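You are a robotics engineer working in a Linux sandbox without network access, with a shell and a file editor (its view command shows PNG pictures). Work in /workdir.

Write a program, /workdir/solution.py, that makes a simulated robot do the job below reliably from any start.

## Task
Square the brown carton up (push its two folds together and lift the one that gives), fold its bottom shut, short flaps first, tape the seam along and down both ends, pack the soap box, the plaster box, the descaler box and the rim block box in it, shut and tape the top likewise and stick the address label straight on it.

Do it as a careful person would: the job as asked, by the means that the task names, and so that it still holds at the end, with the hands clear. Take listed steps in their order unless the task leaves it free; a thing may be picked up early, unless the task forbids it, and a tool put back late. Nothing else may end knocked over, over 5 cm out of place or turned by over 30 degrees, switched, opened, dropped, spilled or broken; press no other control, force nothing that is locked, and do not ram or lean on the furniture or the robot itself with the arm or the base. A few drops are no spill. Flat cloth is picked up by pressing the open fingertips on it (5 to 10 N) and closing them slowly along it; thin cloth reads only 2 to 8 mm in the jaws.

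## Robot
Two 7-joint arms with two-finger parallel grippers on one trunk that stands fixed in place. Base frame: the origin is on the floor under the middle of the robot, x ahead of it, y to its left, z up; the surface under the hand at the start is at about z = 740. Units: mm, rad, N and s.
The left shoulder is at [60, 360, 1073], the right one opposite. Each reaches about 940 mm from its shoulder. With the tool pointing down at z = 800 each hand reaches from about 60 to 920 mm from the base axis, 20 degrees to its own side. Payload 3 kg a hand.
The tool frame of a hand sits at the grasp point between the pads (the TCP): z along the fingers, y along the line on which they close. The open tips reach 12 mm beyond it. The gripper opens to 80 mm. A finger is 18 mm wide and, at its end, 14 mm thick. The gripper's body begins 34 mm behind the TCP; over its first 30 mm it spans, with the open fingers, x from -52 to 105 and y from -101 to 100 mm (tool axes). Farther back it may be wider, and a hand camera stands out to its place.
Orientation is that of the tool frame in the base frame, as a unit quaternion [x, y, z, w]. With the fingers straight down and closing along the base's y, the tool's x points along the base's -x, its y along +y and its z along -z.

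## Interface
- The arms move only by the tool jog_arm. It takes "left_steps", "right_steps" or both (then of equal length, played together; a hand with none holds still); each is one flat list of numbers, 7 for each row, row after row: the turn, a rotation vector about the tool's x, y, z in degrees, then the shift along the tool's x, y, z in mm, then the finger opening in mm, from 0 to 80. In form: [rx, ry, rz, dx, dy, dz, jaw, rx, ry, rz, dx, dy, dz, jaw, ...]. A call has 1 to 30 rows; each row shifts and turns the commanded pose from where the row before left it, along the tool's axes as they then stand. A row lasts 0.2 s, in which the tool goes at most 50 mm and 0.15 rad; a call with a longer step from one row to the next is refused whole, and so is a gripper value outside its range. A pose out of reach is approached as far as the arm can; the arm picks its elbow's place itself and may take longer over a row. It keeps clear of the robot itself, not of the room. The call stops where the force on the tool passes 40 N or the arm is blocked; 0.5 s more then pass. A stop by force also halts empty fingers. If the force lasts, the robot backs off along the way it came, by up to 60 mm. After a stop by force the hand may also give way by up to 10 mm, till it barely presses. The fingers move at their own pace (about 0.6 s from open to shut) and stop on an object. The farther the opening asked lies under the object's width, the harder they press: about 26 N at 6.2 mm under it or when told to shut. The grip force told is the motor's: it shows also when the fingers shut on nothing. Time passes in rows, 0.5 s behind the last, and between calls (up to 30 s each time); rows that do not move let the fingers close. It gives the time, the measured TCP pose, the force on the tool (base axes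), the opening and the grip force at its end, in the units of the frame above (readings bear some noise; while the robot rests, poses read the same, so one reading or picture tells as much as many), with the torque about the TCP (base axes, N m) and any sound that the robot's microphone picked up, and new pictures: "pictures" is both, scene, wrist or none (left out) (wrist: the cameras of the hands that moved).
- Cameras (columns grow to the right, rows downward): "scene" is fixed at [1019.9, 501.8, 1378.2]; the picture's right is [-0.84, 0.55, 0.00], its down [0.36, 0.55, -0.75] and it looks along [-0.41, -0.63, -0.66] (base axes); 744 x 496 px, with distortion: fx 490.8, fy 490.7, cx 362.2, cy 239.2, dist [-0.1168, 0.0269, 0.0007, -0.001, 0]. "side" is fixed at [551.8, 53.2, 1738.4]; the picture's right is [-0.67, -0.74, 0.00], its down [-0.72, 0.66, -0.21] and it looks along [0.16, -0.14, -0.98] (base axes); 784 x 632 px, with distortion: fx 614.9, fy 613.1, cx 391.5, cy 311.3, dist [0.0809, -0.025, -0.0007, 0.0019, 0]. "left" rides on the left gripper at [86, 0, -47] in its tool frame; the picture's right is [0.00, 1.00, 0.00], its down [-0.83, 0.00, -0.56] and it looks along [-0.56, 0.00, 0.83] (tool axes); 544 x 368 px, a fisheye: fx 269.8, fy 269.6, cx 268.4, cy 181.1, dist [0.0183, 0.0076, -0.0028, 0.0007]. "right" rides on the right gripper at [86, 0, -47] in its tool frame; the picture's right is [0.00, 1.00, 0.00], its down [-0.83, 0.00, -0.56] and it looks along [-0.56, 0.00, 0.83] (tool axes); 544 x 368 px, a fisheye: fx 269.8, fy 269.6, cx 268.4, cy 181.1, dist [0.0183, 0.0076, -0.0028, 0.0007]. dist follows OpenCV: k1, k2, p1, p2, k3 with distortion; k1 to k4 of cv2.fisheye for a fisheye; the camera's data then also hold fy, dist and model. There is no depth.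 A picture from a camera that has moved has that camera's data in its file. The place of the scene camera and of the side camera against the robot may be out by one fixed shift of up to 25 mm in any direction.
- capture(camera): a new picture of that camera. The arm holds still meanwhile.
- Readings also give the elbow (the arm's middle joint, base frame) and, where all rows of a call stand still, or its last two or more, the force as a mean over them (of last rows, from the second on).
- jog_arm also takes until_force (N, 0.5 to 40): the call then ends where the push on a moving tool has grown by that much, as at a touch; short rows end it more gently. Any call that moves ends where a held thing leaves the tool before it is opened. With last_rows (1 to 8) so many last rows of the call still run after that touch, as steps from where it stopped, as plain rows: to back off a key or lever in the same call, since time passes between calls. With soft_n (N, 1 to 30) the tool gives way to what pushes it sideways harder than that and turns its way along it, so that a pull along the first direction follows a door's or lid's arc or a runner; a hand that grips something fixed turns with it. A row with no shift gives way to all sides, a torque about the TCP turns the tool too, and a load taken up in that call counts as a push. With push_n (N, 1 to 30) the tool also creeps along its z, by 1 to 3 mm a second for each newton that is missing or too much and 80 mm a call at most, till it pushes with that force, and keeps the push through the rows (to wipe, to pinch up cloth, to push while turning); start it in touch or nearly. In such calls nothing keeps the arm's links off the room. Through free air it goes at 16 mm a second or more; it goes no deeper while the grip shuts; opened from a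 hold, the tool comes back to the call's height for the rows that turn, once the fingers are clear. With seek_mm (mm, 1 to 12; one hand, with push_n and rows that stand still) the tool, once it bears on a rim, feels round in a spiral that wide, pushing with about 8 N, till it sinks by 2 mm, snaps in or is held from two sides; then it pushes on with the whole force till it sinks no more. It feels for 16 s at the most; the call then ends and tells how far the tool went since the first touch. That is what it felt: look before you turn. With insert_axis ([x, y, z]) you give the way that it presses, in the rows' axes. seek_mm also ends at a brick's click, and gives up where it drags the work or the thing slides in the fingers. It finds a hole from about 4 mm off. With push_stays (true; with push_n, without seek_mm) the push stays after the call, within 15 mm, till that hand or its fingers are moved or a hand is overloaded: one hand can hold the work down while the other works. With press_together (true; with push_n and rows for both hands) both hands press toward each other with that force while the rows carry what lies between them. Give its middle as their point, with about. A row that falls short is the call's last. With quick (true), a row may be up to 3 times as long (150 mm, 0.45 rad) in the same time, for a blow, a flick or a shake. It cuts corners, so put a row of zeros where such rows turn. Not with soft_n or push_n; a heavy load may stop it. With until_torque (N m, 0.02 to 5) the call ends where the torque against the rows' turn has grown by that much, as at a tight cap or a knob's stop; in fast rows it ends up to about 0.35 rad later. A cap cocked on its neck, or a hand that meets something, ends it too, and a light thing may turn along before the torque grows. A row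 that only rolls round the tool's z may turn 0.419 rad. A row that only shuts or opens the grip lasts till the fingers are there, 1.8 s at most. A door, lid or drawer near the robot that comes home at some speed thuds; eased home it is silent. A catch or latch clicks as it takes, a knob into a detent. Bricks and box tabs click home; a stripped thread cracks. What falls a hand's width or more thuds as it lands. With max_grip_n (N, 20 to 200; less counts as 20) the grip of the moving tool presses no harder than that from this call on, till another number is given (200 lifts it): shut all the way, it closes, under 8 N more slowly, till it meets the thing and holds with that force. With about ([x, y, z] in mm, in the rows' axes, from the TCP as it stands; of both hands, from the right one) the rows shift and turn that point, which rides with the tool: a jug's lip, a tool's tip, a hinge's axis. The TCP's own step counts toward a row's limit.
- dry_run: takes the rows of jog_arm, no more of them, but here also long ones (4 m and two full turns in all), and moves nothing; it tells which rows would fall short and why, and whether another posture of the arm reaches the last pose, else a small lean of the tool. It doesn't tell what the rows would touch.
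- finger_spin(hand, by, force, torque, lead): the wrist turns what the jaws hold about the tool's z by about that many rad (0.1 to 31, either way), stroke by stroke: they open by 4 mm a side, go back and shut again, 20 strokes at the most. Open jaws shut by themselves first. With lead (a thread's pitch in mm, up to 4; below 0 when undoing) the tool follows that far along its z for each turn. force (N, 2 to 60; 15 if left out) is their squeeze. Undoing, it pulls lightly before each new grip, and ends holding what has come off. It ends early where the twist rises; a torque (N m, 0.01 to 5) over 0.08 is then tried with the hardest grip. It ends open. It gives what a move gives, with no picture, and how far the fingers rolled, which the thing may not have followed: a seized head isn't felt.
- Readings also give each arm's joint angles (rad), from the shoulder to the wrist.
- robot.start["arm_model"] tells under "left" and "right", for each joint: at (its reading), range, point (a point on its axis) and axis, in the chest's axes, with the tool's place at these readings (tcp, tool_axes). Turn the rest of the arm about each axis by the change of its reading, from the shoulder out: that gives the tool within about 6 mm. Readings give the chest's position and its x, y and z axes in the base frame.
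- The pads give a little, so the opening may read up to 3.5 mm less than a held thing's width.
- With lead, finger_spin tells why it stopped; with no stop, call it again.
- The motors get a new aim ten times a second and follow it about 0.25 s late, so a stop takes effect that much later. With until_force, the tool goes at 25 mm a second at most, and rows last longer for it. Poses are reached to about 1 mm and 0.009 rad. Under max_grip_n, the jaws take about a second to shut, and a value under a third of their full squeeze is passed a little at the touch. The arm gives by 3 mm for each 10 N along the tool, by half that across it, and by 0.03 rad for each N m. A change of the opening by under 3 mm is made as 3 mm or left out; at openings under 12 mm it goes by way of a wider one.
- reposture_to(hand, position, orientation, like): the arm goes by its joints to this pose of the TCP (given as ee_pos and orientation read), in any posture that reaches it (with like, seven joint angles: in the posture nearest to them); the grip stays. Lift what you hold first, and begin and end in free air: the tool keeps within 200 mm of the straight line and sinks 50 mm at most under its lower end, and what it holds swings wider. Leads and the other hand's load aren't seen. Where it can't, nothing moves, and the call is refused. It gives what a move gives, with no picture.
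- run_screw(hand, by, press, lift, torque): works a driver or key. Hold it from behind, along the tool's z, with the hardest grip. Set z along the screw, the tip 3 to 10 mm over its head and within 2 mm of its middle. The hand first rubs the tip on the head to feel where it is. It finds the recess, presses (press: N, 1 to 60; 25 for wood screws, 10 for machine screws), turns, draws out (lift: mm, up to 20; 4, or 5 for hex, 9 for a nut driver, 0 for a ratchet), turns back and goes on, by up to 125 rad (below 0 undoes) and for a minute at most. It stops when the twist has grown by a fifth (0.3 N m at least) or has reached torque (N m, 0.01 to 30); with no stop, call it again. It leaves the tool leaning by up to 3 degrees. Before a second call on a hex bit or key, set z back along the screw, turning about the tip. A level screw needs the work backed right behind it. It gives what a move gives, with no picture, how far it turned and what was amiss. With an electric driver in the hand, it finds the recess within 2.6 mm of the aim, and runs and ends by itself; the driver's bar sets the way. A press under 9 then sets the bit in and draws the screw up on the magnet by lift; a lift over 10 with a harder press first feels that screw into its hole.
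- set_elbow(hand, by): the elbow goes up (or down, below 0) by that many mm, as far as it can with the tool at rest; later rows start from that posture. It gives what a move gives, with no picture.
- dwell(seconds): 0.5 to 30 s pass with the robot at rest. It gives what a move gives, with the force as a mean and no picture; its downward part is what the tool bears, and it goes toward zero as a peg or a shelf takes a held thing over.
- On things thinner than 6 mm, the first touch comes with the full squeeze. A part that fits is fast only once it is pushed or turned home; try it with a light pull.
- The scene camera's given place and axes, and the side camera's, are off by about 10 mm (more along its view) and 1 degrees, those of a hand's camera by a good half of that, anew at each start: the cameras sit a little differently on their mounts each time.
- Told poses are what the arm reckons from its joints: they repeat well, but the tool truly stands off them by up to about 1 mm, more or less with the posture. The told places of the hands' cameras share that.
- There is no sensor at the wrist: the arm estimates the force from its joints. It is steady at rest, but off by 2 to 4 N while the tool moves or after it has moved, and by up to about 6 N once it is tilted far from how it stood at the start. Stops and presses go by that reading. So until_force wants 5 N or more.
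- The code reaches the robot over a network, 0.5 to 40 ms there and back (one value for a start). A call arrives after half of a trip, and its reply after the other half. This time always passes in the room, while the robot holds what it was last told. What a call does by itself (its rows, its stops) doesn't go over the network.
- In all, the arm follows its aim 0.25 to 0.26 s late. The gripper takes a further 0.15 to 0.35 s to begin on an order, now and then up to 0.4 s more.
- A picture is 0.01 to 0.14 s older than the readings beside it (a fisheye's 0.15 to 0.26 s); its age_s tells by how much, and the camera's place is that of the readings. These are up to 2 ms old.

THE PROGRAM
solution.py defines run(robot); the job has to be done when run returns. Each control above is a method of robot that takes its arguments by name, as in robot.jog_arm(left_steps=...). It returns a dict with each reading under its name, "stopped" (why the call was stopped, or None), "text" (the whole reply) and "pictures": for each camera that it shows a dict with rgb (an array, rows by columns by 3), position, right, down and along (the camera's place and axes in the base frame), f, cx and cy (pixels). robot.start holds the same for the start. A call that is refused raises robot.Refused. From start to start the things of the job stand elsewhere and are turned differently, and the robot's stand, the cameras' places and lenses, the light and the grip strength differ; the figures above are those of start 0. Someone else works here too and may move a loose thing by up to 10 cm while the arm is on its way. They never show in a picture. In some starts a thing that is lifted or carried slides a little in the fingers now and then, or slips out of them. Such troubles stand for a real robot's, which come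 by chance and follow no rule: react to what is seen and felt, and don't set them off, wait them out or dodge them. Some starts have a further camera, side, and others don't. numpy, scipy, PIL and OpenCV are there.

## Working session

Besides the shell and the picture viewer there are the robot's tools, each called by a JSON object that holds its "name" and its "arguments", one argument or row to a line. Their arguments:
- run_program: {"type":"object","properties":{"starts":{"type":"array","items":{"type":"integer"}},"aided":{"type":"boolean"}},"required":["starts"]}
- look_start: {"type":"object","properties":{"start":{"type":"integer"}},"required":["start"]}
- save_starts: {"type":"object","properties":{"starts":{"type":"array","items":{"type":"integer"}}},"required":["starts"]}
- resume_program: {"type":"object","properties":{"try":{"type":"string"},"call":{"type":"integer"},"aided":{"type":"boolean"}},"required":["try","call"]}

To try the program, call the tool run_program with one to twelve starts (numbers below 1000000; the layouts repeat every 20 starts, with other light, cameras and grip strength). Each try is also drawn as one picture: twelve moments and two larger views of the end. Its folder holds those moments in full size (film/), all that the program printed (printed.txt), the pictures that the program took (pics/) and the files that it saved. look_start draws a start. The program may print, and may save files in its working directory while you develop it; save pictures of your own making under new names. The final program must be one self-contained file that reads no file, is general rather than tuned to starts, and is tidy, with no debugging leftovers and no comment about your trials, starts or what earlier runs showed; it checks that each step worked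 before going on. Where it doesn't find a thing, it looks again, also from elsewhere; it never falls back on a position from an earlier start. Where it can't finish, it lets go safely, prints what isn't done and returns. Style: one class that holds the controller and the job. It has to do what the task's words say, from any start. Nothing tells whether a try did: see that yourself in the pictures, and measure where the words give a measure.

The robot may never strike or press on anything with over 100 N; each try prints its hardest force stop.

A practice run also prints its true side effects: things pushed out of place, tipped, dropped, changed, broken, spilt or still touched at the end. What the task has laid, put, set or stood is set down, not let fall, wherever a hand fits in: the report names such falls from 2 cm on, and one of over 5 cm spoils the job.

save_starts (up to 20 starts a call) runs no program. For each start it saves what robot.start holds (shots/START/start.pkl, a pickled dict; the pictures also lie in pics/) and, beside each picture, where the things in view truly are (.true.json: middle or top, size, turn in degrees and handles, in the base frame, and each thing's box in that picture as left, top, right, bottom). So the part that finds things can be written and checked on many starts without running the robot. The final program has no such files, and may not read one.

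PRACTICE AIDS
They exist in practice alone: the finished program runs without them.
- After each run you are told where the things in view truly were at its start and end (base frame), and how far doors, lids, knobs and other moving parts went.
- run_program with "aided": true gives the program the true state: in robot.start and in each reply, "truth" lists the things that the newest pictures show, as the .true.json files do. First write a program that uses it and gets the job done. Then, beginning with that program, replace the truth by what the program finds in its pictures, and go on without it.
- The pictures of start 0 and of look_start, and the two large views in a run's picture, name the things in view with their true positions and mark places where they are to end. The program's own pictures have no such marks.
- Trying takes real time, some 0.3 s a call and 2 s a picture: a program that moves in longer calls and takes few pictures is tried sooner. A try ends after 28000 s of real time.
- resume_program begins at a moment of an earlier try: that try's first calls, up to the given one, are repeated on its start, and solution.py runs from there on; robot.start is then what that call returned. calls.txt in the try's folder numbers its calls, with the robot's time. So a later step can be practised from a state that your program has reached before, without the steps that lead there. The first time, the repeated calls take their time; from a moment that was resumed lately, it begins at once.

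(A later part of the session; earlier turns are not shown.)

```bash
cd /workdir && ls src && wc -l src/*.py && cat build.sh sm.sh lg.sh
```

```text
a_geom.py
b_vision.py
c_motion.py
d_square.py
e_flaps.py
f_tape.py
g_pack.py
h_label.py
z_run.py
  137 src/a_geom.py
  336 src/b_vision.py
  173 src/c_motion.py
  146 src/d_square.py
  100 src/e_flaps.py
  238 src/f_tape.py
  153 src/g_pack.py
   58 src/h_label.py
   55 src/z_run.py
 1396 total
#!/bin/bash
# build.sh final | build.sh [end=N] [from=TRY_startS:STEP] [side=1] [extra=file]
cd /workdir; cat src/*.py > solution.py
[ "$1" = final ] || python3 - "$@" <<'EOP'
import sys,pickle
D=dict(a.split('=') for a in sys.argv[1:]); out={k:int(v) for k,v in D.items() if k in('end','side','tries')}
if 'from' in D:
    t,s=D['from'].split(':'); st=pickle.load(open(f'runs/{t}/states.pkl','rb'))[int(s)]; out['state']=pickle.dumps(st); print('resume',t,'call',st[1])
open('solution.py','a').write(open('dev.py').read()+f'\nDEV={out!r}\n'+(open(D['extra']).read() if 'extra' in D else ''))
EOP
python3 -c "import ast;ast.parse(open('solution.py').read())"
#!/bin/bash
# sm.sh TRY : one-screen summary (troubles, stops, last step)
for d in /workdir/runs/$1*; do echo "## $(basename $d): $(grep -E '^== [0-9]' $d/log.txt | tail -1) $(grep -c '^FAILED' $d/log.txt | sed 's/^0$/OK/;s/^1$/FAILED/')"; awk '/^== [0-9]/{s=$2} /TROUBLE|Error|STOP:|out of reach|thud|crack/{ if ($0 !~ /feel_top.*changed by as much/) print "  s" s, $0}' $d/log.txt | sed -E 's/ q-?[0-9.]+,[-0-9.,]+//g; s/ TR .*//; s/\(the readings are from after.*\|([lr] )/|\1/; s/stopped in //; s/the force on the tool //; s/ +NOTE//' | cut -c1-${W:-170} | head -${N:-8}; done
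#!/bin/bash
# lg.sh TRY [regex]  : compact logs; Q=1 keeps joint angles, T=1 keeps truth on call lines
for d in /workdir/runs/$1*; do echo "## $(basename $d)"; grep -E "${2:-FIT|NOTE|FAIL|STOP|!|Error}" $d/log.txt | { [ -n "$Q" ] && cat || sed -E 's/ q-?[0-9.]+,[-0-9.,]+//g'; } | { [ -n "$T" ] && cat || sed -E '/^\[/s/ TR .*//'; } | sed -E 's/\.0\b//g; s/ [fklr]W(8[89]|9[012])\b//g; s/ [fklr][BT]-?0\b//g; s/ from [-0-9,]+//; s/ brown//' | cut -c1-${W:-210}; done
```

```bash
cd /workdir && cat src/a_geom.py src/b_vision.py
```

```text
"""Erect, tape, pack and label a carton with two arms, seeing through the hand cameras.

Lengths are in mm and angles in degrees.  A pose is (position, rotation matrix, jaw opening).
"""
import math
from contextlib import suppress
from functools import partial
from itertools import combinations, product
from types import SimpleNamespace

import cv2
import numpy as np
from scipy.ndimage import gaussian_filter1d
from scipy.optimize import least_squares
from scipy.spatial.transform import Rotation

X, Y, Z = np.eye(3)
HANDS = ('left', 'right')


def vec(*values):
    return np.array(values, float)


def sin(degrees):
    return math.sin(math.radians(degrees))


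def cos(degrees):
    return math.cos(math.radians(degrees))


def norm(v):
    return float(np.linalg.norm(v))


def unit(v):
    return v / np.linalg.norm(v, axis=-1, keepdims=True)


def wrap(degrees, period=360):
    return (degrees + period / 2) % period - period / 2


def from_rotvec(v):
    return cv2.Rodrigues(np.asarray(v, float))[0]


def to_rotvec(matrix):
    return Rotation.from_matrix(matrix).as_rotvec()


def rot(axis, degrees):
    return from_rotvec(unit(axis) * math.radians(degrees))


def frame(z, x):
    """The rotation with this z axis whose x axis is nearest to x."""
    z = unit(z)
    x = unit(x - z * (x @ z))
    return np.column_stack([x, np.cross(z, x), z])


def moved(pose, shift):
    return (pose[0] + shift, *pose[1:])


DOWN = frame(-Z, -X)


# ---------------------------------------------------------------- hand cameras

def project(view, points):
    """Pixels of points of the room in a fisheye view; those far off its axis land outside."""
    c = (points - view.origin) @ view.axes
    radius = np.hypot(c[..., 0], c[..., 1]) + 1e-9
    t = np.arctan2(radius, c[..., 2])
    t2, k = t * t, view.dist
    bent = np.where(t < 1.4, t * (1 + t2 * (k[0] + t2 * (k[1] + t2 * (k[2] + t2 * k[3])))), 9.0)
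    return c[..., :2] * (bent / radius)[..., None] * view.focal + view.centre


def camera_rays(view, pixels):
    """Unit rays through pixels, in the camera's own axes."""
    xy = (pixels - view.centre) / view.focal
    bent = np.linalg.norm(xy, axis=-1, keepdims=True) + 1e-9
    t, k = bent, view.dist
    for _ in range(6):
        t2 = t * t
        t = bent / (1 + t2 * (k[0] + t2 * (k[1] + t2 * (k[2] + t2 * k[3]))))
    return np.concatenate([xy / bent * np.sin(t), np.cos(t)], axis=-1)


def at_height(view, pixels, z):
    rays = camera_rays(view, pixels) @ view.axes.T
    return view.origin + rays * (z - view.origin[2]) / rays[..., 2:]


def remount(view, mount):
    """Place a view by its told pose and the error of its camera's mount (turn, then shift)."""
    origin, axes = view.told
    view.origin = origin + axes @ mount[3:]
    view.axes = axes @ from_rotvec(np.radians(mount[:3]))


def make_view(picture, tool, mount):
    u, _, vt = np.linalg.svd(np.column_stack([picture['right'], picture['down'], picture['along']]))
    view = SimpleNamespace(
        told=(vec(*picture['position']), u @ vt), tool=tool, rgb=np.ascontiguousarray(picture['rgb']),
        focal=vec(picture['f'], picture['fy']), centre=vec(picture['cx'], picture['cy']), dist=picture['dist'])
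    remount(view, mount)
    view.free = free_pixels(view)
    return view


def free_pixels(view):
    """Mask of the pixels that show neither the camera's own hand nor the rim of its lens."""
    height, width = view.rgb.shape[:2]
    grid = np.stack(np.meshgrid(np.arange(width), np.arange(height)), axis=-1)
    mask = (np.linalg.norm(grid - view.centre, axis=-1) < 1.08 * view.focal[0]).astype(np.uint8)
    position, axes, jaw = view.tool
    half = jaw / 2
    parts = [((-35, 35), (-105, 105), (-60, -30))]
    for side in (-1, 1):
        parts.append(((-13, 13), (side * (half - 4), side * (half + 19)), (-14, 16)))
        parts.append(((-15, 15), (side * (half + 2), side * (half + 31)), (-40, -6)))
    for part in parts:
        corners = np.array(list(product(part[0], np.linspace(*part[1], 7), part[2])))
        pixels = np.clip(project(view, position + corners @ axes.T), -2000, 2000)
        if part is parts[0]:
            pixels = pixels[corners[:, 2] > -40]
            outline = np.vstack([pixels[7:], [[width * 2, height * 2], [-width, height * 2]]])
            cv2.fillPoly(mask, [outline.astype(np.int32)], 0)
        else:
            cv2.fillConvexPoly(mask, cv2.convexHull(pixels.astype(np.int32)), 0)
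    mask[:2] = mask[-2:] = mask[:, :2] = mask[:, -2:] = 0
    return mask


def features(view):
    grey = cv2.cvtColor(view.rgb, cv2.COLOR_RGB2GRAY)
    found, codes = cv2.SIFT_create(contrastThreshold=0.01, edgeThreshold=8).detectAndCompute(grey, view.free)
    rays = camera_rays(view, np.array([point.pt for point in found]) - 0.25)
    return rays, np.sqrt(codes / codes.sum(axis=1, keepdims=True))


def matched_rays(views):
    """For each pair of views, the rays to the details that both of them show."""
    found = [features(view) for view in views]
    pairs = []
    for i, j in combinations(range(len(views)), 2):
        (rays_i, codes_i), (rays_j, codes_j) = found[i], found[j]
        planes = unit(np.cross(rays_i @ views[i].axes.T, views[j].origin - views[i].origin))
        likeness = np.where(np.abs(planes @ views[j].axes @ rays_j.T) < 0.08, codes_i @ codes_j.T, 0)
        best = np.argsort(-likeness, axis=1)[:, :2]
        rows = np.arange(len(best))
        apart = np.sqrt(np.maximum(2 - 2 * likeness[rows[:, None], best], 0))
        sure = (apart[:, 0] < np.minimum(0.5, 0.75 * apart[:, 1])) & (likeness.argmax(axis=0)[best[:, 0]] == rows)
        pairs.append((views[i], views[j], rays_i[sure], rays_j[best[sure, 0]]))
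    return pairs


def find_mount(views):
    """The mount error that makes the views of one camera agree, and how many details then do."""
    pairs = matched_rays(views)

    def misfit(mount):
        for view in views:
            remount(view, mount)
        errors = []
        for first, second, rays_1, rays_2 in pairs:
            rays_1, rays_2 = rays_1 @ first.axes.T, rays_2 @ second.axes.T
            base = second.origin - first.origin
            plane_1, plane_2 = np.cross(rays_1, base), np.cross(rays_2, base)
            scale = first.focal[0] / np.sqrt((plane_1 ** 2 + plane_2 ** 2).sum(axis=1))
            errors.append(scale * (plane_1 * rays_2).sum(axis=1))
        return np.concatenate(errors + [mount[:3], mount[3:] / 15])

    mount = np.zeros(6)
    for pixels in (4, 1.5, 0.5):
        mount = least_squares(misfit, mount, loss='cauchy', f_scale=pixels, x_scale=[1, 1, 1, 6, 6, 6]).x
    return mount, int((np.abs(misfit(mount)) < 1).sum())


# ---------------------------------------------------------------- colours and edges

# Hues as log(red / green) and log(blue / green) against the table's, and how far off they may be.
HUES = {'brown': (0.38, -0.49, 24), 'red': (1.0, -0.2, 22), 'purple': (0.6, 0.21, 26), 'green': (-0.29, -0.44, 35),
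        'blue': (-0.25, 0.29, 35), 'yellow': (0.27, -0.95, 15), 'red or orange': (0.65, -0.5, 55)}


def ramp(value, none, full):
    return np.clip((value - none) / (full - none), 0, 1)


def lookup(image, pixels):
    """Values of an image at pixels of any shape, zero outside it."""
    flat = pixels.reshape(-1, pixels.shape[-2], 2).astype(np.float32)
    return cv2.remap(image, flat, None, cv2.INTER_LINEAR).reshape(pixels.shape[:-1] + image.shape[2:])


def log_colours(view):
    """Two hue channels and the brightness."""
    red, green, blue = cv2.split(np.log(cv2.GaussianBlur(view.rgb.astype(np.float32), (0, 0), 0.7) + 8))
    return cv2.merge([red - green, blue - green, (red + green + blue) / 3])


def table_colour(views, table):
    """The commonest colour in the table's plane."""
    grid = np.stack(np.meshgrid(np.arange(580, 1000, 10), np.arange(-650, 400, 10), [table]), axis=-1)[:, :, 0]
    pixels = [project(view, grid) for view in views]
    colours = np.vstack([lookup(log_colours(view), at)[lookup(view.free, at) > 0] for view, at in zip(views, pixels)])
    counts, us, vs = np.histogram2d(colours[:, 0], colours[:, 1], bins=100, range=((-1, 1), (-1, 1)))
    i, j = np.unravel_index(cv2.GaussianBlur(counts, (0, 0), 1).argmax(), counts.shape)
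    return np.median(colours[np.hypot(colours[:, 0] - us[i], colours[:, 1] - vs[j]) < 0.08], axis=0)


def develop(view, ground):
    """Add the colours against the table's, and the edges (by twice their angle), to a view."""
    view.colours = log_colours(view) - np.float32(ground)
    weighted = view.colours * np.float32([1.5, 1.5, 1])
    gx, gy = cv2.Sobel(weighted, -1, 1, 0, scale=1 / 8), cv2.Sobel(weighted, -1, 0, 1, scale=1 / 8)
    xx, xy, yy = (gx * gx).sum(axis=2), (gx * gy).sum(axis=2), (gy * gy).sum(axis=2)
    strongest = cv2.dilate(xx + yy, np.ones((5, 5), np.uint8)) + 0.025 ** 2
    view.edges = cv2.merge([(xx - yy) / strongest, 2 * xy / strongest]) * view.free[..., None]
    view.tints = {}


def tint(view, colour):
    """How surely each pixel has this colour, from 0 to 1."""
    if colour not in view.tints:
        u, v, light = cv2.split(view.colours)
        if colour == 'white':
            sure = ramp(light, -0.15, 0.2) * ramp(np.hypot(u - 0.15, v + 0.12), 0.17, 0.1)
        else:
            u0, v0, spread = HUES[colour]
            along = (u * u0 + v * v0) / (u0 * u0 + v0 * v0)
            off = np.abs(np.degrees(np.arctan2(u * v0 - v * u0, u * u0 + v * v0)))
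            sure = ramp(along, 0.58 if colour == 'brown' else 0.4, 0.8) * ramp(off, spread, 0.6 * spread)
        view.tints[colour] = sure.astype(np.float32)
    return view.tints[colour]


def seen_share(views, images, points):
    """For each point the mean of the images over the views that show it, and the number of these."""
    total, count = 0, 0
    for view, image in zip(views, images):
        pixels = project(view, points)
        shown = lookup(view.free, pixels) > 0
        total, count = total + shown * lookup(image, pixels), count + shown
    return total / np.maximum(count, 1), count


# ---------------------------------------------------------------- fitting solid models to views
# A model turns a vector of parameters into parts: (shape, position, axes).

def block(size, tinted=True, spacing=9):
    half = np.array(size, float) / 2
    points, tangents = [], []
    for axis in np.flatnonzero(half > 3):
        count = math.ceil(2 * half[axis] / spacing)
        for step, first, second in product((np.arange(count) + 0.5) / count * 2 - 1, (-1, 1), (-1, 1)):
            points.append(np.insert([float(first), second], axis, step) * half)
            tangents.append(np.eye(3)[axis])
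    return SimpleNamespace(points=np.array(points), tangents=np.array(tangents), tinted=tinted,
                           normals=np.vstack([np.eye(3), -np.eye(3)]), offsets=np.r_[half, half])


def cylinder(radius, height, tinted=True):
    turn = np.linspace(0, 2 * np.pi, 40, endpoint=False)
    out = np.column_stack([np.cos(turn), np.sin(turn), 0 * turn])
    return SimpleNamespace(points=np.vstack([radius * out + side * height / 2 * Z for side in (1, -1)]),
                           tangents=np.tile(np.cross(Z, out), (2, 1)), tinted=tinted,
                           normals=np.vstack([out, Z, -Z]), offsets=np.r_[[radius] * 40, height / 2, height / 2])


def first_hit(parts, origin, rays):
    """How far each ray goes before it meets a part, and whether that part has the model's colour."""
    distance, tinted = np.full(len(rays), np.inf), np.zeros(len(rays))
    for shape, position, axes in parts:
        normals = shape.normals @ axes.T
        speed = rays @ normals.T + 1e-12
        reach = (shape.offsets - normals @ (origin - position)) / speed
        enter = np.where(speed < 0, reach, -np.inf).max(axis=1)
        hit = (enter > 0) & (enter < np.where(speed > 0, reach, np.inf).min(axis=1)) & (enter < distance)
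        distance[hit], tinted[hit] = enter[hit], shape.tinted
    return distance, tinted


def edge_points(parts):
    return np.vstack([position + shape.points @ axes.T for shape, position, axes in parts])


def visible_edges(parts, view):
    """The edge points that a view shows: numbers, pixels, normals, and the side that the colour is on."""
    points = edge_points(parts)
    pixels = project(view, points)
    along = project(view, points + np.vstack([shape.tangents @ axes.T for shape, _, axes in parts])) - pixels
    away = np.linalg.norm(points - view.origin, axis=1)
    shown = np.flatnonzero((lookup(view.free, pixels) > 0) & (np.linalg.norm(along, axis=1) * away > 60))
    distance, _ = first_hit(parts, view.origin, unit(points[shown] - view.origin))
    shown = shown[distance > away[shown] - 0.7]
    normals = unit(along[shown][:, ::-1] * [1, -1])
    sides = [first_hit(parts, view.origin, camera_rays(view, pixels[shown] + step * normals) @ view.axes.T)[1]
             for step in (1.2, -1.2)]
    return shown, pixels[shown], normals, sides[0] - sides[1]


def evidence(view, colour, pixels, normals, sides, offsets):
    """How much the picture looks like the model's edge, at these offsets across each edge point."""
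    across = pixels[:, None] + normals[:, None] * offsets[:, None]
    doubled = np.column_stack([normals[:, 0] ** 2 - normals[:, 1] ** 2, 2 * normals[:, 0] * normals[:, 1]])
    edge = np.maximum((lookup(view.edges, across) * doubled[:, None]).sum(axis=2), 0)
    image, step = tint(view, colour), 2.5 * normals[:, None]
    change = sides[:, None] * (lookup(image, across + step) - lookup(image, across - step))
    return edge * np.where(sides[:, None] == 0, 0.5, 0.4 + 1.6 * np.maximum(change, 0))


def judge(model, params, views, colour):
    """The net support for a model's edges, and the share of its outline that is really there."""
    support, outline = 0, []
    parts = model(params)
    for view in views:
        _, pixels, normals, sides = visible_edges(parts, view)
        if len(pixels):
            found = evidence(view, colour, pixels, normals, sides, np.linspace(-1.5, 1.5, 5)).max(axis=1)
            support += (found - np.where(sides == 0, 0.15, 0.6)).sum()
            outline += list(found[sides != 0] > 0.6)
    return support, sum(outline) / (len(outline) + 5)


def refine(model, params, span, views, colour):
    """The best parameters within about this span, with the model's motion taken as linear."""
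    parts = model(params)
    free = np.flatnonzero(span)
    nudged = np.array([edge_points(model(params + 0.1 * span * np.eye(len(span))[i])) for i in free])
    seen = [(view, *visible_edges(parts, view)) for view in views]
    seen = [entry for entry in seen if len(entry[1])]
    if not seen:
        return params
    slopes = np.hstack([10 * ((project(view, nudged[:, shown]) - pixels) * normals).sum(axis=2)
                        for view, shown, pixels, normals, _ in seen])
    reach = np.clip(2 * np.percentile(np.linalg.norm(slopes, axis=0), 90), 4, 70)
    offsets = np.linspace(-reach, reach, 161)
    profiles = np.vstack([evidence(view, colour, *edges, offsets) for view, _, *edges in seen])
    profiles = gaussian_filter1d(profiles, 4, axis=1)
    profiles[:, [0, -1]] = 0
    profiles /= profiles.max(axis=1).mean() + 1e-6
    rows, random = np.arange(len(profiles)), np.random.default_rng(0)
    trials = random.uniform(-1, 1, (1500, len(free))) * random.uniform(0, 1, (1500, 1)) ** 0.3
    for width in (0.2, 0.12, 0.07, 0.04, 0.02, 0):
        columns = np.clip(np.rint(80 + trials @ slopes * (80 / reach)), 0, 160).astype(int)
        order = np.argsort((trials ** 2).sum(axis=1) - profiles[rows, columns].sum(axis=1))
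        best = trials[order[:12]]
        changed = random.random((360, len(free))) < max(0.5, 1 / len(free))
        trials = np.vstack([best, np.repeat(best, 30, axis=0) + changed * random.normal(0, width, changed.shape)])
    result = params.copy()
    result[free] += best.mean(axis=0) * span[free]
    return result


def fit(model, guess, span, views, colour, scan=()):
    """Fit a model to views from a guess; gives its parameters and the share of its outline found.

    The parameters named in scan move few edges, and are also tried one by one over their whole span.
    """
    params, span = np.array(guess, float), np.array(span, float)
    for scale in (1, 0.4, 0.15, 0.08):
        params = refine(model, params, span * scale, views, colour)
        for i in scan if scale == 0.15 else ():
            values = np.r_[params[i], guess[i] + np.arange(-span[i], span[i] + 1, 2.5)]
            trials = np.where(np.arange(len(span)) == i, values[:, None], params)
            params = max(trials, key=lambda p: judge(model, p, views, colour)[0])
    return params, judge(model, params, views, colour)[1]


def spot(views, colour, size, height, area):
    """Where a level rectangle of this colour lies in an area (x, x, y, y): x, y and the long side's heading."""
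    xs, ys = np.arange(area[0], area[1], 4.0), np.arange(area[2], area[3], 4.0)
    grid = np.stack(np.meshgrid(xs, ys, [height], indexing='ij'), axis=-1)[:, :, 0]
    share, _ = seen_share(views, [tint(view, colour) for view in views], grid)
    steps = 4.0 * np.arange(-int(math.hypot(*size) / 8 + 4), int(math.hypot(*size) / 8 + 4) + 1)
    best = (-1, None)
    for heading in range(0, 180, 6):
        long = np.abs(steps[:, None] * cos(heading) + steps * sin(heading)) - size[0] / 2
        short = np.abs(steps * cos(heading) - steps[:, None] * sin(heading)) - size[1] / 2
        outside = np.maximum(long, short)
        inner, rim = outside <= 0, (outside > 0) & (outside < 14)
        score = cv2.filter2D(share.astype(np.float32), -1, inner / inner.sum() - 0.7 * rim / rim.sum(),
                             borderType=cv2.BORDER_CONSTANT)
        i, j = np.unravel_index(score.argmax(), score.shape)
        if score[i, j] > best[0]:
            best = (score[i, j], vec(xs[i], ys[j], heading))
    return best[1] if best[0] > 0.2 else None


# ---------------------------------------------------------------- the things of the job

LENGTH, WIDTH, HEIGHT, FLAP, BOARD = 240, 170, 101, 86, 3.5
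BOXES = {'rim block box': ('yellow', (88, 50, 32)), 'descaler box': ('blue', (80, 48, 34)),
         'soap box': ('purple', (85, 54, 30)), 'plaster box': ('green', (90, 52, 26))}
LABEL, FEEDER_HEIGHT = (114, 76, 1), 75
GUN_HEIGHT, GUN_GRASP, ROLLER = 29, vec(43, 0, -3), vec(230, -34.5, 0)
GUN_COLOUR, GUN_HAND = 'red or orange', rot(Y, -15) @ DOWN

WALLS = [block((side, BOARD, HEIGHT)) for side in (LENGTH, WIDTH)]
FLAPS = [block((side, BOARD, FLAP)) for side in (LENGTH - 6, WIDTH - 6)]
HANDLE, STRIP = block((127.5, 20.6, 30), spacing=6), block((103, 1, 48), spacing=3)
ROLL, HUB, WHEEL = cylinder(53.5, 48), cylinder(36.5, 49.5), cylinder(12, 48)
FEEDER = block((144, 120, FEEDER_HEIGHT + 2))
PALM, CAMERA, WRIST, FINGER = block((62, 202, 70)), block((160, 50, 80)), cylinder(52, 120), block((18, 16, 46))


def carton_parts(centre, axes, corner, upper, lower):
    """Walls and flaps round the third axis; corner is 90 when square.

    The flaps are folded in by the angles given, in the order right, far, left, near.
    """
    along, across, up = axes.T
    slant = cos(corner) * along + sin(corner) * across
    folds = [centre + s * LENGTH / 2 * along + t * WIDTH / 2 * slant for s, t in ((-1, -1), (1, -1), (1, 1), (-1, 1))]
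    parts = []
    for i, run in enumerate((along, slant, -along, -slant)):
        inward = np.cross(up, run)
        middle = (folds[i] + folds[(i + 1) % 4]) / 2 - BOARD / 2 * inward
        parts.append((WALLS[i % 2], middle, np.column_stack([run, inward, up])))
        for end, angle in ((1, upper[i]), (-1, lower[i])):
            out = end * cos(angle) * up + sin(angle) * inward
            hinge = middle + end * (HEIGHT / 2 - BOARD * (i % 2)) * up
            parts.append((FLAPS[i % 2], hinge + FLAP / 2 * out, np.column_stack([run, np.cross(out, run), out])))
    return parts


def lying_model(table):
    """The carton lying on a long wall: that wall's x, y and heading, and the angle of its corner."""
    def model(p):
        along = rot(Z, p[2]) @ X
        centre = vec(p[0], p[1], table + BOARD) + WIDTH / 2 * (cos(p[3]) * along + sin(p[3]) * Z)
        return carton_parts(centre, np.column_stack([along, Z, np.cross(along, Z)]), p[3], [0] * 4, [0] * 4)
    return model


def standing_model(rim, lower):
    """The carton standing on end: x, y, heading, the angle of its corner and its upper flaps' angles."""
    def model(p):
        return carton_parts(vec(p[0], p[1], rim - HEIGHT / 2), rot(Z, p[2]), p[3], p[4:8], [lower] * 4)
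    return model


def level_model(size, z):
    """A block that lies level with its middle at this height: x, y and heading."""
    shape = block(size, spacing=5)
    return lambda p: [(shape, vec(p[0], p[1], z), rot(Z, p[2]))]


def gun_parts(position, axes):
    """The tape gun, from the middle of its handle: x to the nose, y to the roll, z along the roll's axis."""
    roll = position + axes @ vec(124, 25.6, 0)
    return [(HANDLE, position, axes), (ROLL, roll, axes), (HUB, roll, axes), (WHEEL, position + axes @ ROLLER, axes),
            (STRIP, position + axes @ vec(195, 5, 0), axes @ rot(Z, -62))]


def hand_parts(position, axes, jaw):
    places = ((PALM, (0, 0, -69)), (CAMERA, (28, 0, -74)), (WRIST, (0, 0, -170)),
              (FINGER, (0, jaw / 2 + 8, -11)), (FINGER, (0, -jaw / 2 - 8, -11)))
    return [(shape, position + axes @ offset, axes) for shape, offset in places]


def gap(first, second):
    """About how far two lists of parts are apart; below zero where they overlap."""
    return min((((points - position) @ axes) @ shape.normals.T - shape.offsets).max(axis=1).min()
               for points, parts in ((edge_points(first), second), (edge_points(second), first))
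               for shape, position, axes in parts)
```

```bash
cd /workdir && cat src/c_motion.py src/d_square.py
```

```text
def touching(point, axes, jaw, corner=0.0):
    """The pose that brings the finger tips, at this offset along the tool's x, to a point."""
    return point - axes @ vec(corner, 0, TIP), axes, jaw


def pressing(point, axes):
    """The pose that brings the lowest edge of the shut fingers to a point."""
    return touching(point - axes @ (vec(9, 14, 0) * np.sign(np.round(-axes[2], 1))), axes, 0)


def looking(x, y, z, yaw=0, pitch=0, roll=0):
    return vec(x, y, z), rot(Z, yaw) @ rot(Y, -pitch) @ rot(X, roll) @ DOWN, 80


def heading_of(direction):
    return math.degrees(math.atan2(direction[1], direction[0]))


def riding_flaps(half, rest, last):
    """Shift, height and opening of a hand whose fingers take two opposite flaps down without sliding.

    The flaps' folds are at -half and half, and they stand at the angles rest.
    """
    tracks = []
    for start in rest:
        radius = min(FLAP - 1, (half - 40 + BOARD * cos(start)) / sin(start))
        angles = np.radians(np.linspace(90, min(start, 89), 20))
        tracks.append((radius * np.cos(angles) + BOARD * np.sin(angles), radius * np.sin(angles) - BOARD * np.cos(angles)))
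    top = max(heights[-1] for heights, _ in tracks)
    for height in np.linspace(top + 12, last, int(top / 4) + 5):
        first, second = (np.interp(height + 2, *track) for track in tracks)
        yield (first - second) / 2, height, float(np.clip(2 * half - first - second, 22, 80))


TIP = 12
LEFT_SHOULDER, REACH = vec(60, 360), 785
HOME = {'left': vec(600, 90, 320), 'right': vec(600, -420, 320)}
POSTURE = {'left': (0.35, 0.2, 0.15, 1.9, 0, 1, 0.5), 'right': (-0.05, 0.2, -0.05, 1.9, 0, 1, -0.1)}


class CartonJob:
    """The two arms, their cameras and the steps of the job; a step that fails raises RuntimeError."""

    def __init__(self, robot):
        self.robot = robot
        self.reply = robot.start
        self.aim = {hand: self.pose(hand) for hand in HANDS}
        self.mount = {hand: np.zeros(6) for hand in HANDS}
        self.ground = {}
        self.heard = []
        self.table = 740.0
        self.lying = None
        self.carton = None
        self.rim = None
        self.lower_flaps = 0
        self.gun_place = None
        self.gun_hold = None
        self.label = None
        self.taken_from = None
        self.packed = []
        self.stack = BOARD

    # ------------------------------------------------------------ moving

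    def pose(self, hand):
        axes = Rotation.from_quat(self.reply[hand + '_orientation']).as_matrix()
        return vec(*self.reply[hand + '_ee_pos']), axes, float(np.clip(self.reply[hand + '_gripper_width'], 0, 80))

    def force(self, hand):
        return vec(*self.reply[hand + '_ft_force'])

    def move(self, left=None, right=None, step=40, turn=7.5, **options):
        """Take the hands through poses together, by at most step and turn a row.

        What a pose leaves out stays as it is.  Tells whether the end was reached; only a move with
        until_force may stop early.
        """
        routes = {hand: route if isinstance(route, list) else [route]
                  for hand, route in zip(HANDS, (left, right)) if route is not None}
        paths = {hand: [self.aim[hand]] for hand in routes}
        for leg in range(max(map(len, routes.values()))):
            legs = {}
            for hand, route in routes.items():
                start, given = paths[hand][-1], route[min(leg, len(route) - 1)]
                end = [old if new is None else new for old, new in zip(start, (*given, None, None, None))]
                legs[hand] = start, end[0] - start[0], to_rotvec(start[1].T @ end[1]), end[2]
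            count = math.ceil(max(max(norm(shift) / step, math.degrees(norm(twist)) / turn, 1)
                                  for _, shift, twist, _ in legs.values()) - 1e-6)
            for hand, (start, shift, twist, jaw) in legs.items():
                paths[hand] += [(start[0] + part * shift, start[1] @ from_rotvec(part * twist), jaw)
                                for part in np.arange(1, count + 1) / count]
        rows = len(next(iter(paths.values()))) - 1
        return all(self.play({hand: path[first:first + 31] for hand, path in paths.items()}, options)
                   for first in range(0, rows, 30))

    def play(self, paths, options):
        steps = {}
        for hand, path in paths.items():
            rows = [np.r_[np.degrees(to_rotvec(a[1].T @ b[1])), a[1].T @ (b[0] - a[0]), b[2]]
                    for a, b in zip(path, path[1:])]
            steps[hand + '_steps'] = np.concatenate(rows).tolist()
        self.reply = self.robot.jog_arm(**steps, **options)
        text = self.reply['text']
        self.heard += [line for line in text.splitlines() if line.startswith('heard')]
        short = 'out of reach' in text
        for hand, path in paths.items():
            self.aim[hand] = (*self.pose(hand)[:2], path[-1][2]) if short or self.reply['stopped'] else path[-1]
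        if short or (self.reply['stopped'] and 'until_force' not in options):
            raise RuntimeError(self.reply['stopped'] or 'a pose was out of reach')
        return not self.reply['stopped']

    def wait(self, hand, rows, jaw=None, **options):
        self.move(**{hand: [(None, None, jaw)] * rows}, **options)

    def shut(self, hand, width, newtons):
        """Shut a hand gently on a thing of this width, and tell whether that is then between the fingers."""
        self.wait(hand, 3, width + 5, max_grip_n=newtons)
        if not self.move(**{hand: [(None, None, 0)] * 5}, until_force=40):
            self.wait(hand, 5, 0)
        return abs(self.pose(hand)[2] - width + 1) < 5

    def holds(self, hand):
        return self.aim[hand][2] == 0 and self.pose(hand)[2] > 10

    def trim(self, *hands):
        """In free air: let the next move make up for how far these hands stand off their aim."""
        for hand in hands:
            (position, axes, _), (aimed, aimed_axes, jaw) = self.pose(hand), self.aim[hand]
            twist = from_rotvec(0.7 * to_rotvec(aimed_axes.T @ axes))
            self.aim[hand] = aimed + 0.8 * (position - aimed), aimed_axes @ twist, jaw

    def rest(self, *hands):
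        """Bring hands, which must have a free way, to their places over the table, with the elbows up."""
        poses = {hand: (HOME[hand] + self.table * Z, DOWN, 80) for hand in hands}
        self.move(**poses)
        for hand, (position, axes, _) in poses.items():
            if np.abs(vec(*self.reply[hand + '_joint angles']) - POSTURE[hand]).max() > 0.4:
                self.reply = self.robot.reposture_to(hand=hand, position=position.tolist(), like=list(POSTURE[hand]),
                                                     orientation=Rotation.from_matrix(axes).as_quat().tolist())
                self.aim[hand] = (*self.pose(hand)[:2], 80)
        self.trim(*hands)

    # ------------------------------------------------------------ seeing

    def look(self, *hands):
        self.move(**{hand: self.aim[hand] for hand in hands}, pictures='wrist')
        views = [make_view(self.reply['pictures'][hand], self.pose(hand), self.mount[hand]) for hand in hands]
        for hand, view in zip(hands, views):
            if hand in self.ground:
                develop(view, self.ground[hand])
        return views

    def survey(self):
        """Look over the table from all sides, which tells how the cameras sit and how they show colours."""
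        self.rest(*HANDS)
        views = {hand: [] for hand in HANDS}
        for left, right in (((560, 120, 1000, 0, 0), (560, -400, 1000, 0, 0)),
                            ((640, 260, 980, -55, -5), (660, -200, 980, -55, -5)),
                            ((700, 130, 1010, 0, -28), (700, -400, 1010, 0, -28)),
                            ((640, 20, 980, 50, 0), (640, -560, 980, 55, 0)),
                            ((640, 100, 900, 0, 22), (660, -400, 900, 0, 22)),
                            ((600, 100, 960, -20, 0, -25), (620, -420, 960, 20, 0, 25))):
            self.move(looking(*left), looking(*right))
            for hand, view in zip(HANDS, self.look(*HANDS)):
                views[hand].append(view)
        for hand in HANDS:
            self.mount[hand], agreeing = find_mount(views[hand])
            if agreeing < 60:
                raise RuntimeError('the pictures of the %s hand do not agree' % hand)
            self.ground[hand] = table_colour(views[hand], self.table)
        self.rest(*HANDS)

    # ------------------------------------------------------------ squaring the carton up

    def find_flat(self):
        views = []
        for place in ((650, -290, self.table + 290, 0, -22), (660, -170, self.table + 270, -40, -12)):
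            self.move(right=looking(*place))
            views += self.look('right')
        self.rest('right')
        guess = spot(views, 'brown', (LENGTH + WIDTH, HEIGHT + 2 * FLAP), self.table + 8, (480, 1020, -620, 100))
        if guess is None:
            raise RuntimeError('the flat carton is not to be seen')
        heading = guess[2] - 180
        wall = guess[:2] - WIDTH / 2 * (rot(Z, heading) @ X)[:2]
        self.lying, share = fit(lying_model(self.table), (*wall, heading, 2), (14, 14, 5, 0), views, 'brown')
        if share < 0.6:
            raise RuntimeError('the carton does not lie flat')

    def confirm_flat(self):
        found, share = fit(lying_model(self.table), self.lying, (8, 8, 3, 0), self.look(*HANDS), 'brown')
        if share < 0.5 or norm(found - self.lying) > 6:
            raise RuntimeError('the flat carton is no longer there')

    def bring_flat(self):
        """Slide the flat carton, by its side edges, to where both hands reach its folds."""
        goal = vec(660, -176, -90)

        def grip(place, squeeze, height):
            along = rot(Z, place[2]) @ X
            away = np.cross(Z, along)
            wall = vec(place[0], place[1], self.table + height) - 93 * away
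            return (touching(wall - (117 - squeeze) * along, rot(away, 4) @ frame(-Z, -along), 50, -9),
                    touching(wall + (288 - squeeze) * along, rot(away, -14) @ frame(-Z, along), 50, -9))

        for _ in range(4):
            self.find_flat()
            if norm(self.lying[:2] - goal[:2]) < 7 and abs(self.lying[2] - goal[2]) < 2.5:
                return
            self.move(*grip(self.lying, -8, 90))
            self.move(*grip(self.lying, -8, 55))
            self.trim(*HANDS)
            self.confirm_flat()
            self.move(*grip(self.lying, -8, 2), step=10)
            self.move(*grip(self.lying, 4, 2), step=4)
            self.move_both([grip(self.lying[:3] + part * (goal - self.lying[:3]), 4, 2)
                            for part in (0.25, 0.5, 0.75, 1)], step=10, turn=1.5)
            self.move_both([grip(goal, -6, 3), grip(goal, -6, 130)], step=20)
            self.rest(*HANDS)
        raise RuntimeError('the flat carton does not slide into place')

    def move_both(self, pairs, **options):
        return self.move([pair[0] for pair in pairs], [pair[1] for pair in pairs], **options)

    def square_up(self):
        """Open the carton until it is square, take it between the hands and stand it up, bottom on top."""
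        self.bring_flat()
        along = rot(Z, self.lying[2]) @ X
        away = np.cross(Z, along)
        hinge = vec(*self.lying[:2], self.table + BOARD) + LENGTH / 2 * along

        def tips(side, point, lean, corner=-9):
            return touching(point, rot(away, side * lean) @ frame(-Z, side * along), 50, corner)

        def left(rise, lean, squeeze):
            return tips(-1, hinge + (LENGTH - squeeze) * (sin(rise) * Z - cos(rise) * along), lean)

        def right(rise, lean, squeeze, overlap=6):
            outward, under = cos(rise) * along + sin(rise) * Z, sin(rise) * along - cos(rise) * Z
            point = hinge + (WIDTH - squeeze) * outward
            point = point + rot(away, lean) @ (min(3, rise / 8) * along - overlap * Z)
            if rise > 30:
                point = point + under * max(0, BOARD - (point - hinge) @ under)
            return tips(1, point, lean)

        # Feel the table beside the folds, push the folds together and lift the right one.
        beside = moved(left(0, 5, -9), -BOARD * Z), moved(right(1.9, -5, -9), -3.1 * Z)
        self.move_both([[moved(pose, height * Z) for pose in beside] for height in (90, 55)])
        self.trim(*HANDS)
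        self.confirm_flat()
        self.move(*[moved(pose, 6 * Z) for pose in beside], step=8)
        for depth in (3, 5, 7):
            self.move(*[moved(pose, -depth * Z) for pose in beside], step=3)
            self.note('touch', [(self.pose(h)[0][2] - pose[0][2], self.force(h)[2]) for h, pose in zip(HANDS, beside)])
            if min(self.force(hand)[2] for hand in HANDS) > 6:
                break
        self.move(moved(left(0, 5, -9), -Z), right(1.9, -5, -9), step=3)
        self.note('beside', [(self.pose(h)[0][2] - pose[0][2], self.force(h)[2]) for h, pose in zip(HANDS, beside)])
        self.move(moved(left(0, 5, 11), -Z), right(1.9, -5, 11), step=5)
        self.move([moved(left(0, 5, squeeze), -Z) for squeeze in (11, 11, 10, 3)],
                  [right(6, -4, 11), right(12, 2, 11), right(22, 10, 9), right(36, 15, 2)], step=8)
        views = self.look(*HANDS)
        shut, opened = (judge(lying_model(self.table), np.r_[self.lying[:3], corner], views, 'brown')[0]
                        for corner in (2, 35))
        self.note('pop', shut, opened)
        if opened < shut:
            self.move(moved(left(0, 5, -9), 100 * Z), right(40, 15, -30))
            raise RuntimeError('the folds did not give')

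        # Raise the left fold until the carton stands on a short wall, then push it square.
        self.move_both([(left(rise, min(45, 7 + 0.8 * rise), 1), right(other, lean, 1, 8))
                        for rise, other, lean in ((12, 42, 17), (25, 48, 19), (38, 54, 22), (52, 58, 28), (64, 62, 35))],
                       step=10)
        self.move_both([(left(64, left_lean, 0), right(rise, lean, 1, 6 if rise > 5 else 4))
                        for left_lean, rise, lean in ((55, 45, 32), (68, 28, 27), (80, 12, 22), (90, 4, 20))], step=12)
        middle = hinge + WIDTH / 2 * along + 155 * Z

        def pusher(depth, up=0):
            return tips(-1, middle - (88.5 - depth) * along + up * Z, 90, 0)

        def plate(depth, up=0):
            return touching(middle + (88.5 - depth) * along + up * Z, frame(-along, -away), 80)

        def slant(corner):
            return cos(corner) / sin(corner)

        self.move([pusher(-103, 35), pusher(-164 * slant(63))], step=10)
        self.move(right=[tips(1, hinge + 188 * along + 25 * Z, 25), tips(1, hinge + 192 * along + 110 * Z, 50),
                         plate(-8, 35), plate(101 * slant(63) - 5)], step=15)
        self.move_both([(pusher(-164 * slant(corner)), plate(101 * slant(corner) - 3)) for corner in (70, 80, 90)],
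                       step=10)
        self.move(pusher(5), plate(5), step=3)
        if (self.force('right') - self.force('left')) @ along < 8:
            raise RuntimeError('the carton is not between the hands')

        def carry(point, turned, roll=0):
            tip = point - 83.5 * turned @ along - 9 * sin(roll) * turned @ along
            position, axes, jaw = plate(5)
            return (touching(tip, rot(Z, roll) @ turned @ pusher(5)[1], 50),
                    (point + turned @ (position - middle), turned @ axes, jaw))

        heading, roll = -20, 14
        swing = heading - 90 - self.lying[2]
        start = middle + 30 * Z
        goal = vec(686, -175, self.table + FLAP + HEIGHT / 2 - 1) + 35 * rot(Z, heading) @ X
        self.move_both([carry(start + part * (goal + 62 * Z - start),
                              rot(Z, part * (swing + roll)) @ rot(-along, 90 * part)) for part in np.linspace(0, 1, 7)],
                       step=15, turn=6)
        self.move_both([carry(goal + (62 - 52 * part) * Z, rot(Z, swing + roll * (1 - part)) @ rot(-along, 90),
                              roll * part) for part in (1 / 3, 2 / 3, 1)], step=10)
        holding = carry(goal, rot(Z, swing) @ rot(-along, 90), roll)
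        self.move(*holding, step=4)
        out = rot(Z, heading) @ Y
        self.move(moved(holding[0], 15 * out), moved(holding[1], -15 * out), step=5)
        self.move(moved(holding[0], 30 * out + 150 * Z), moved(holding[1], -30 * out + 150 * Z))
        self.rim, self.lower_flaps = self.table + FLAP + HEIGHT - 0.5, 0
        self.carton = vec(691, -177, heading, 90, 0, 0, 0, 0)
```

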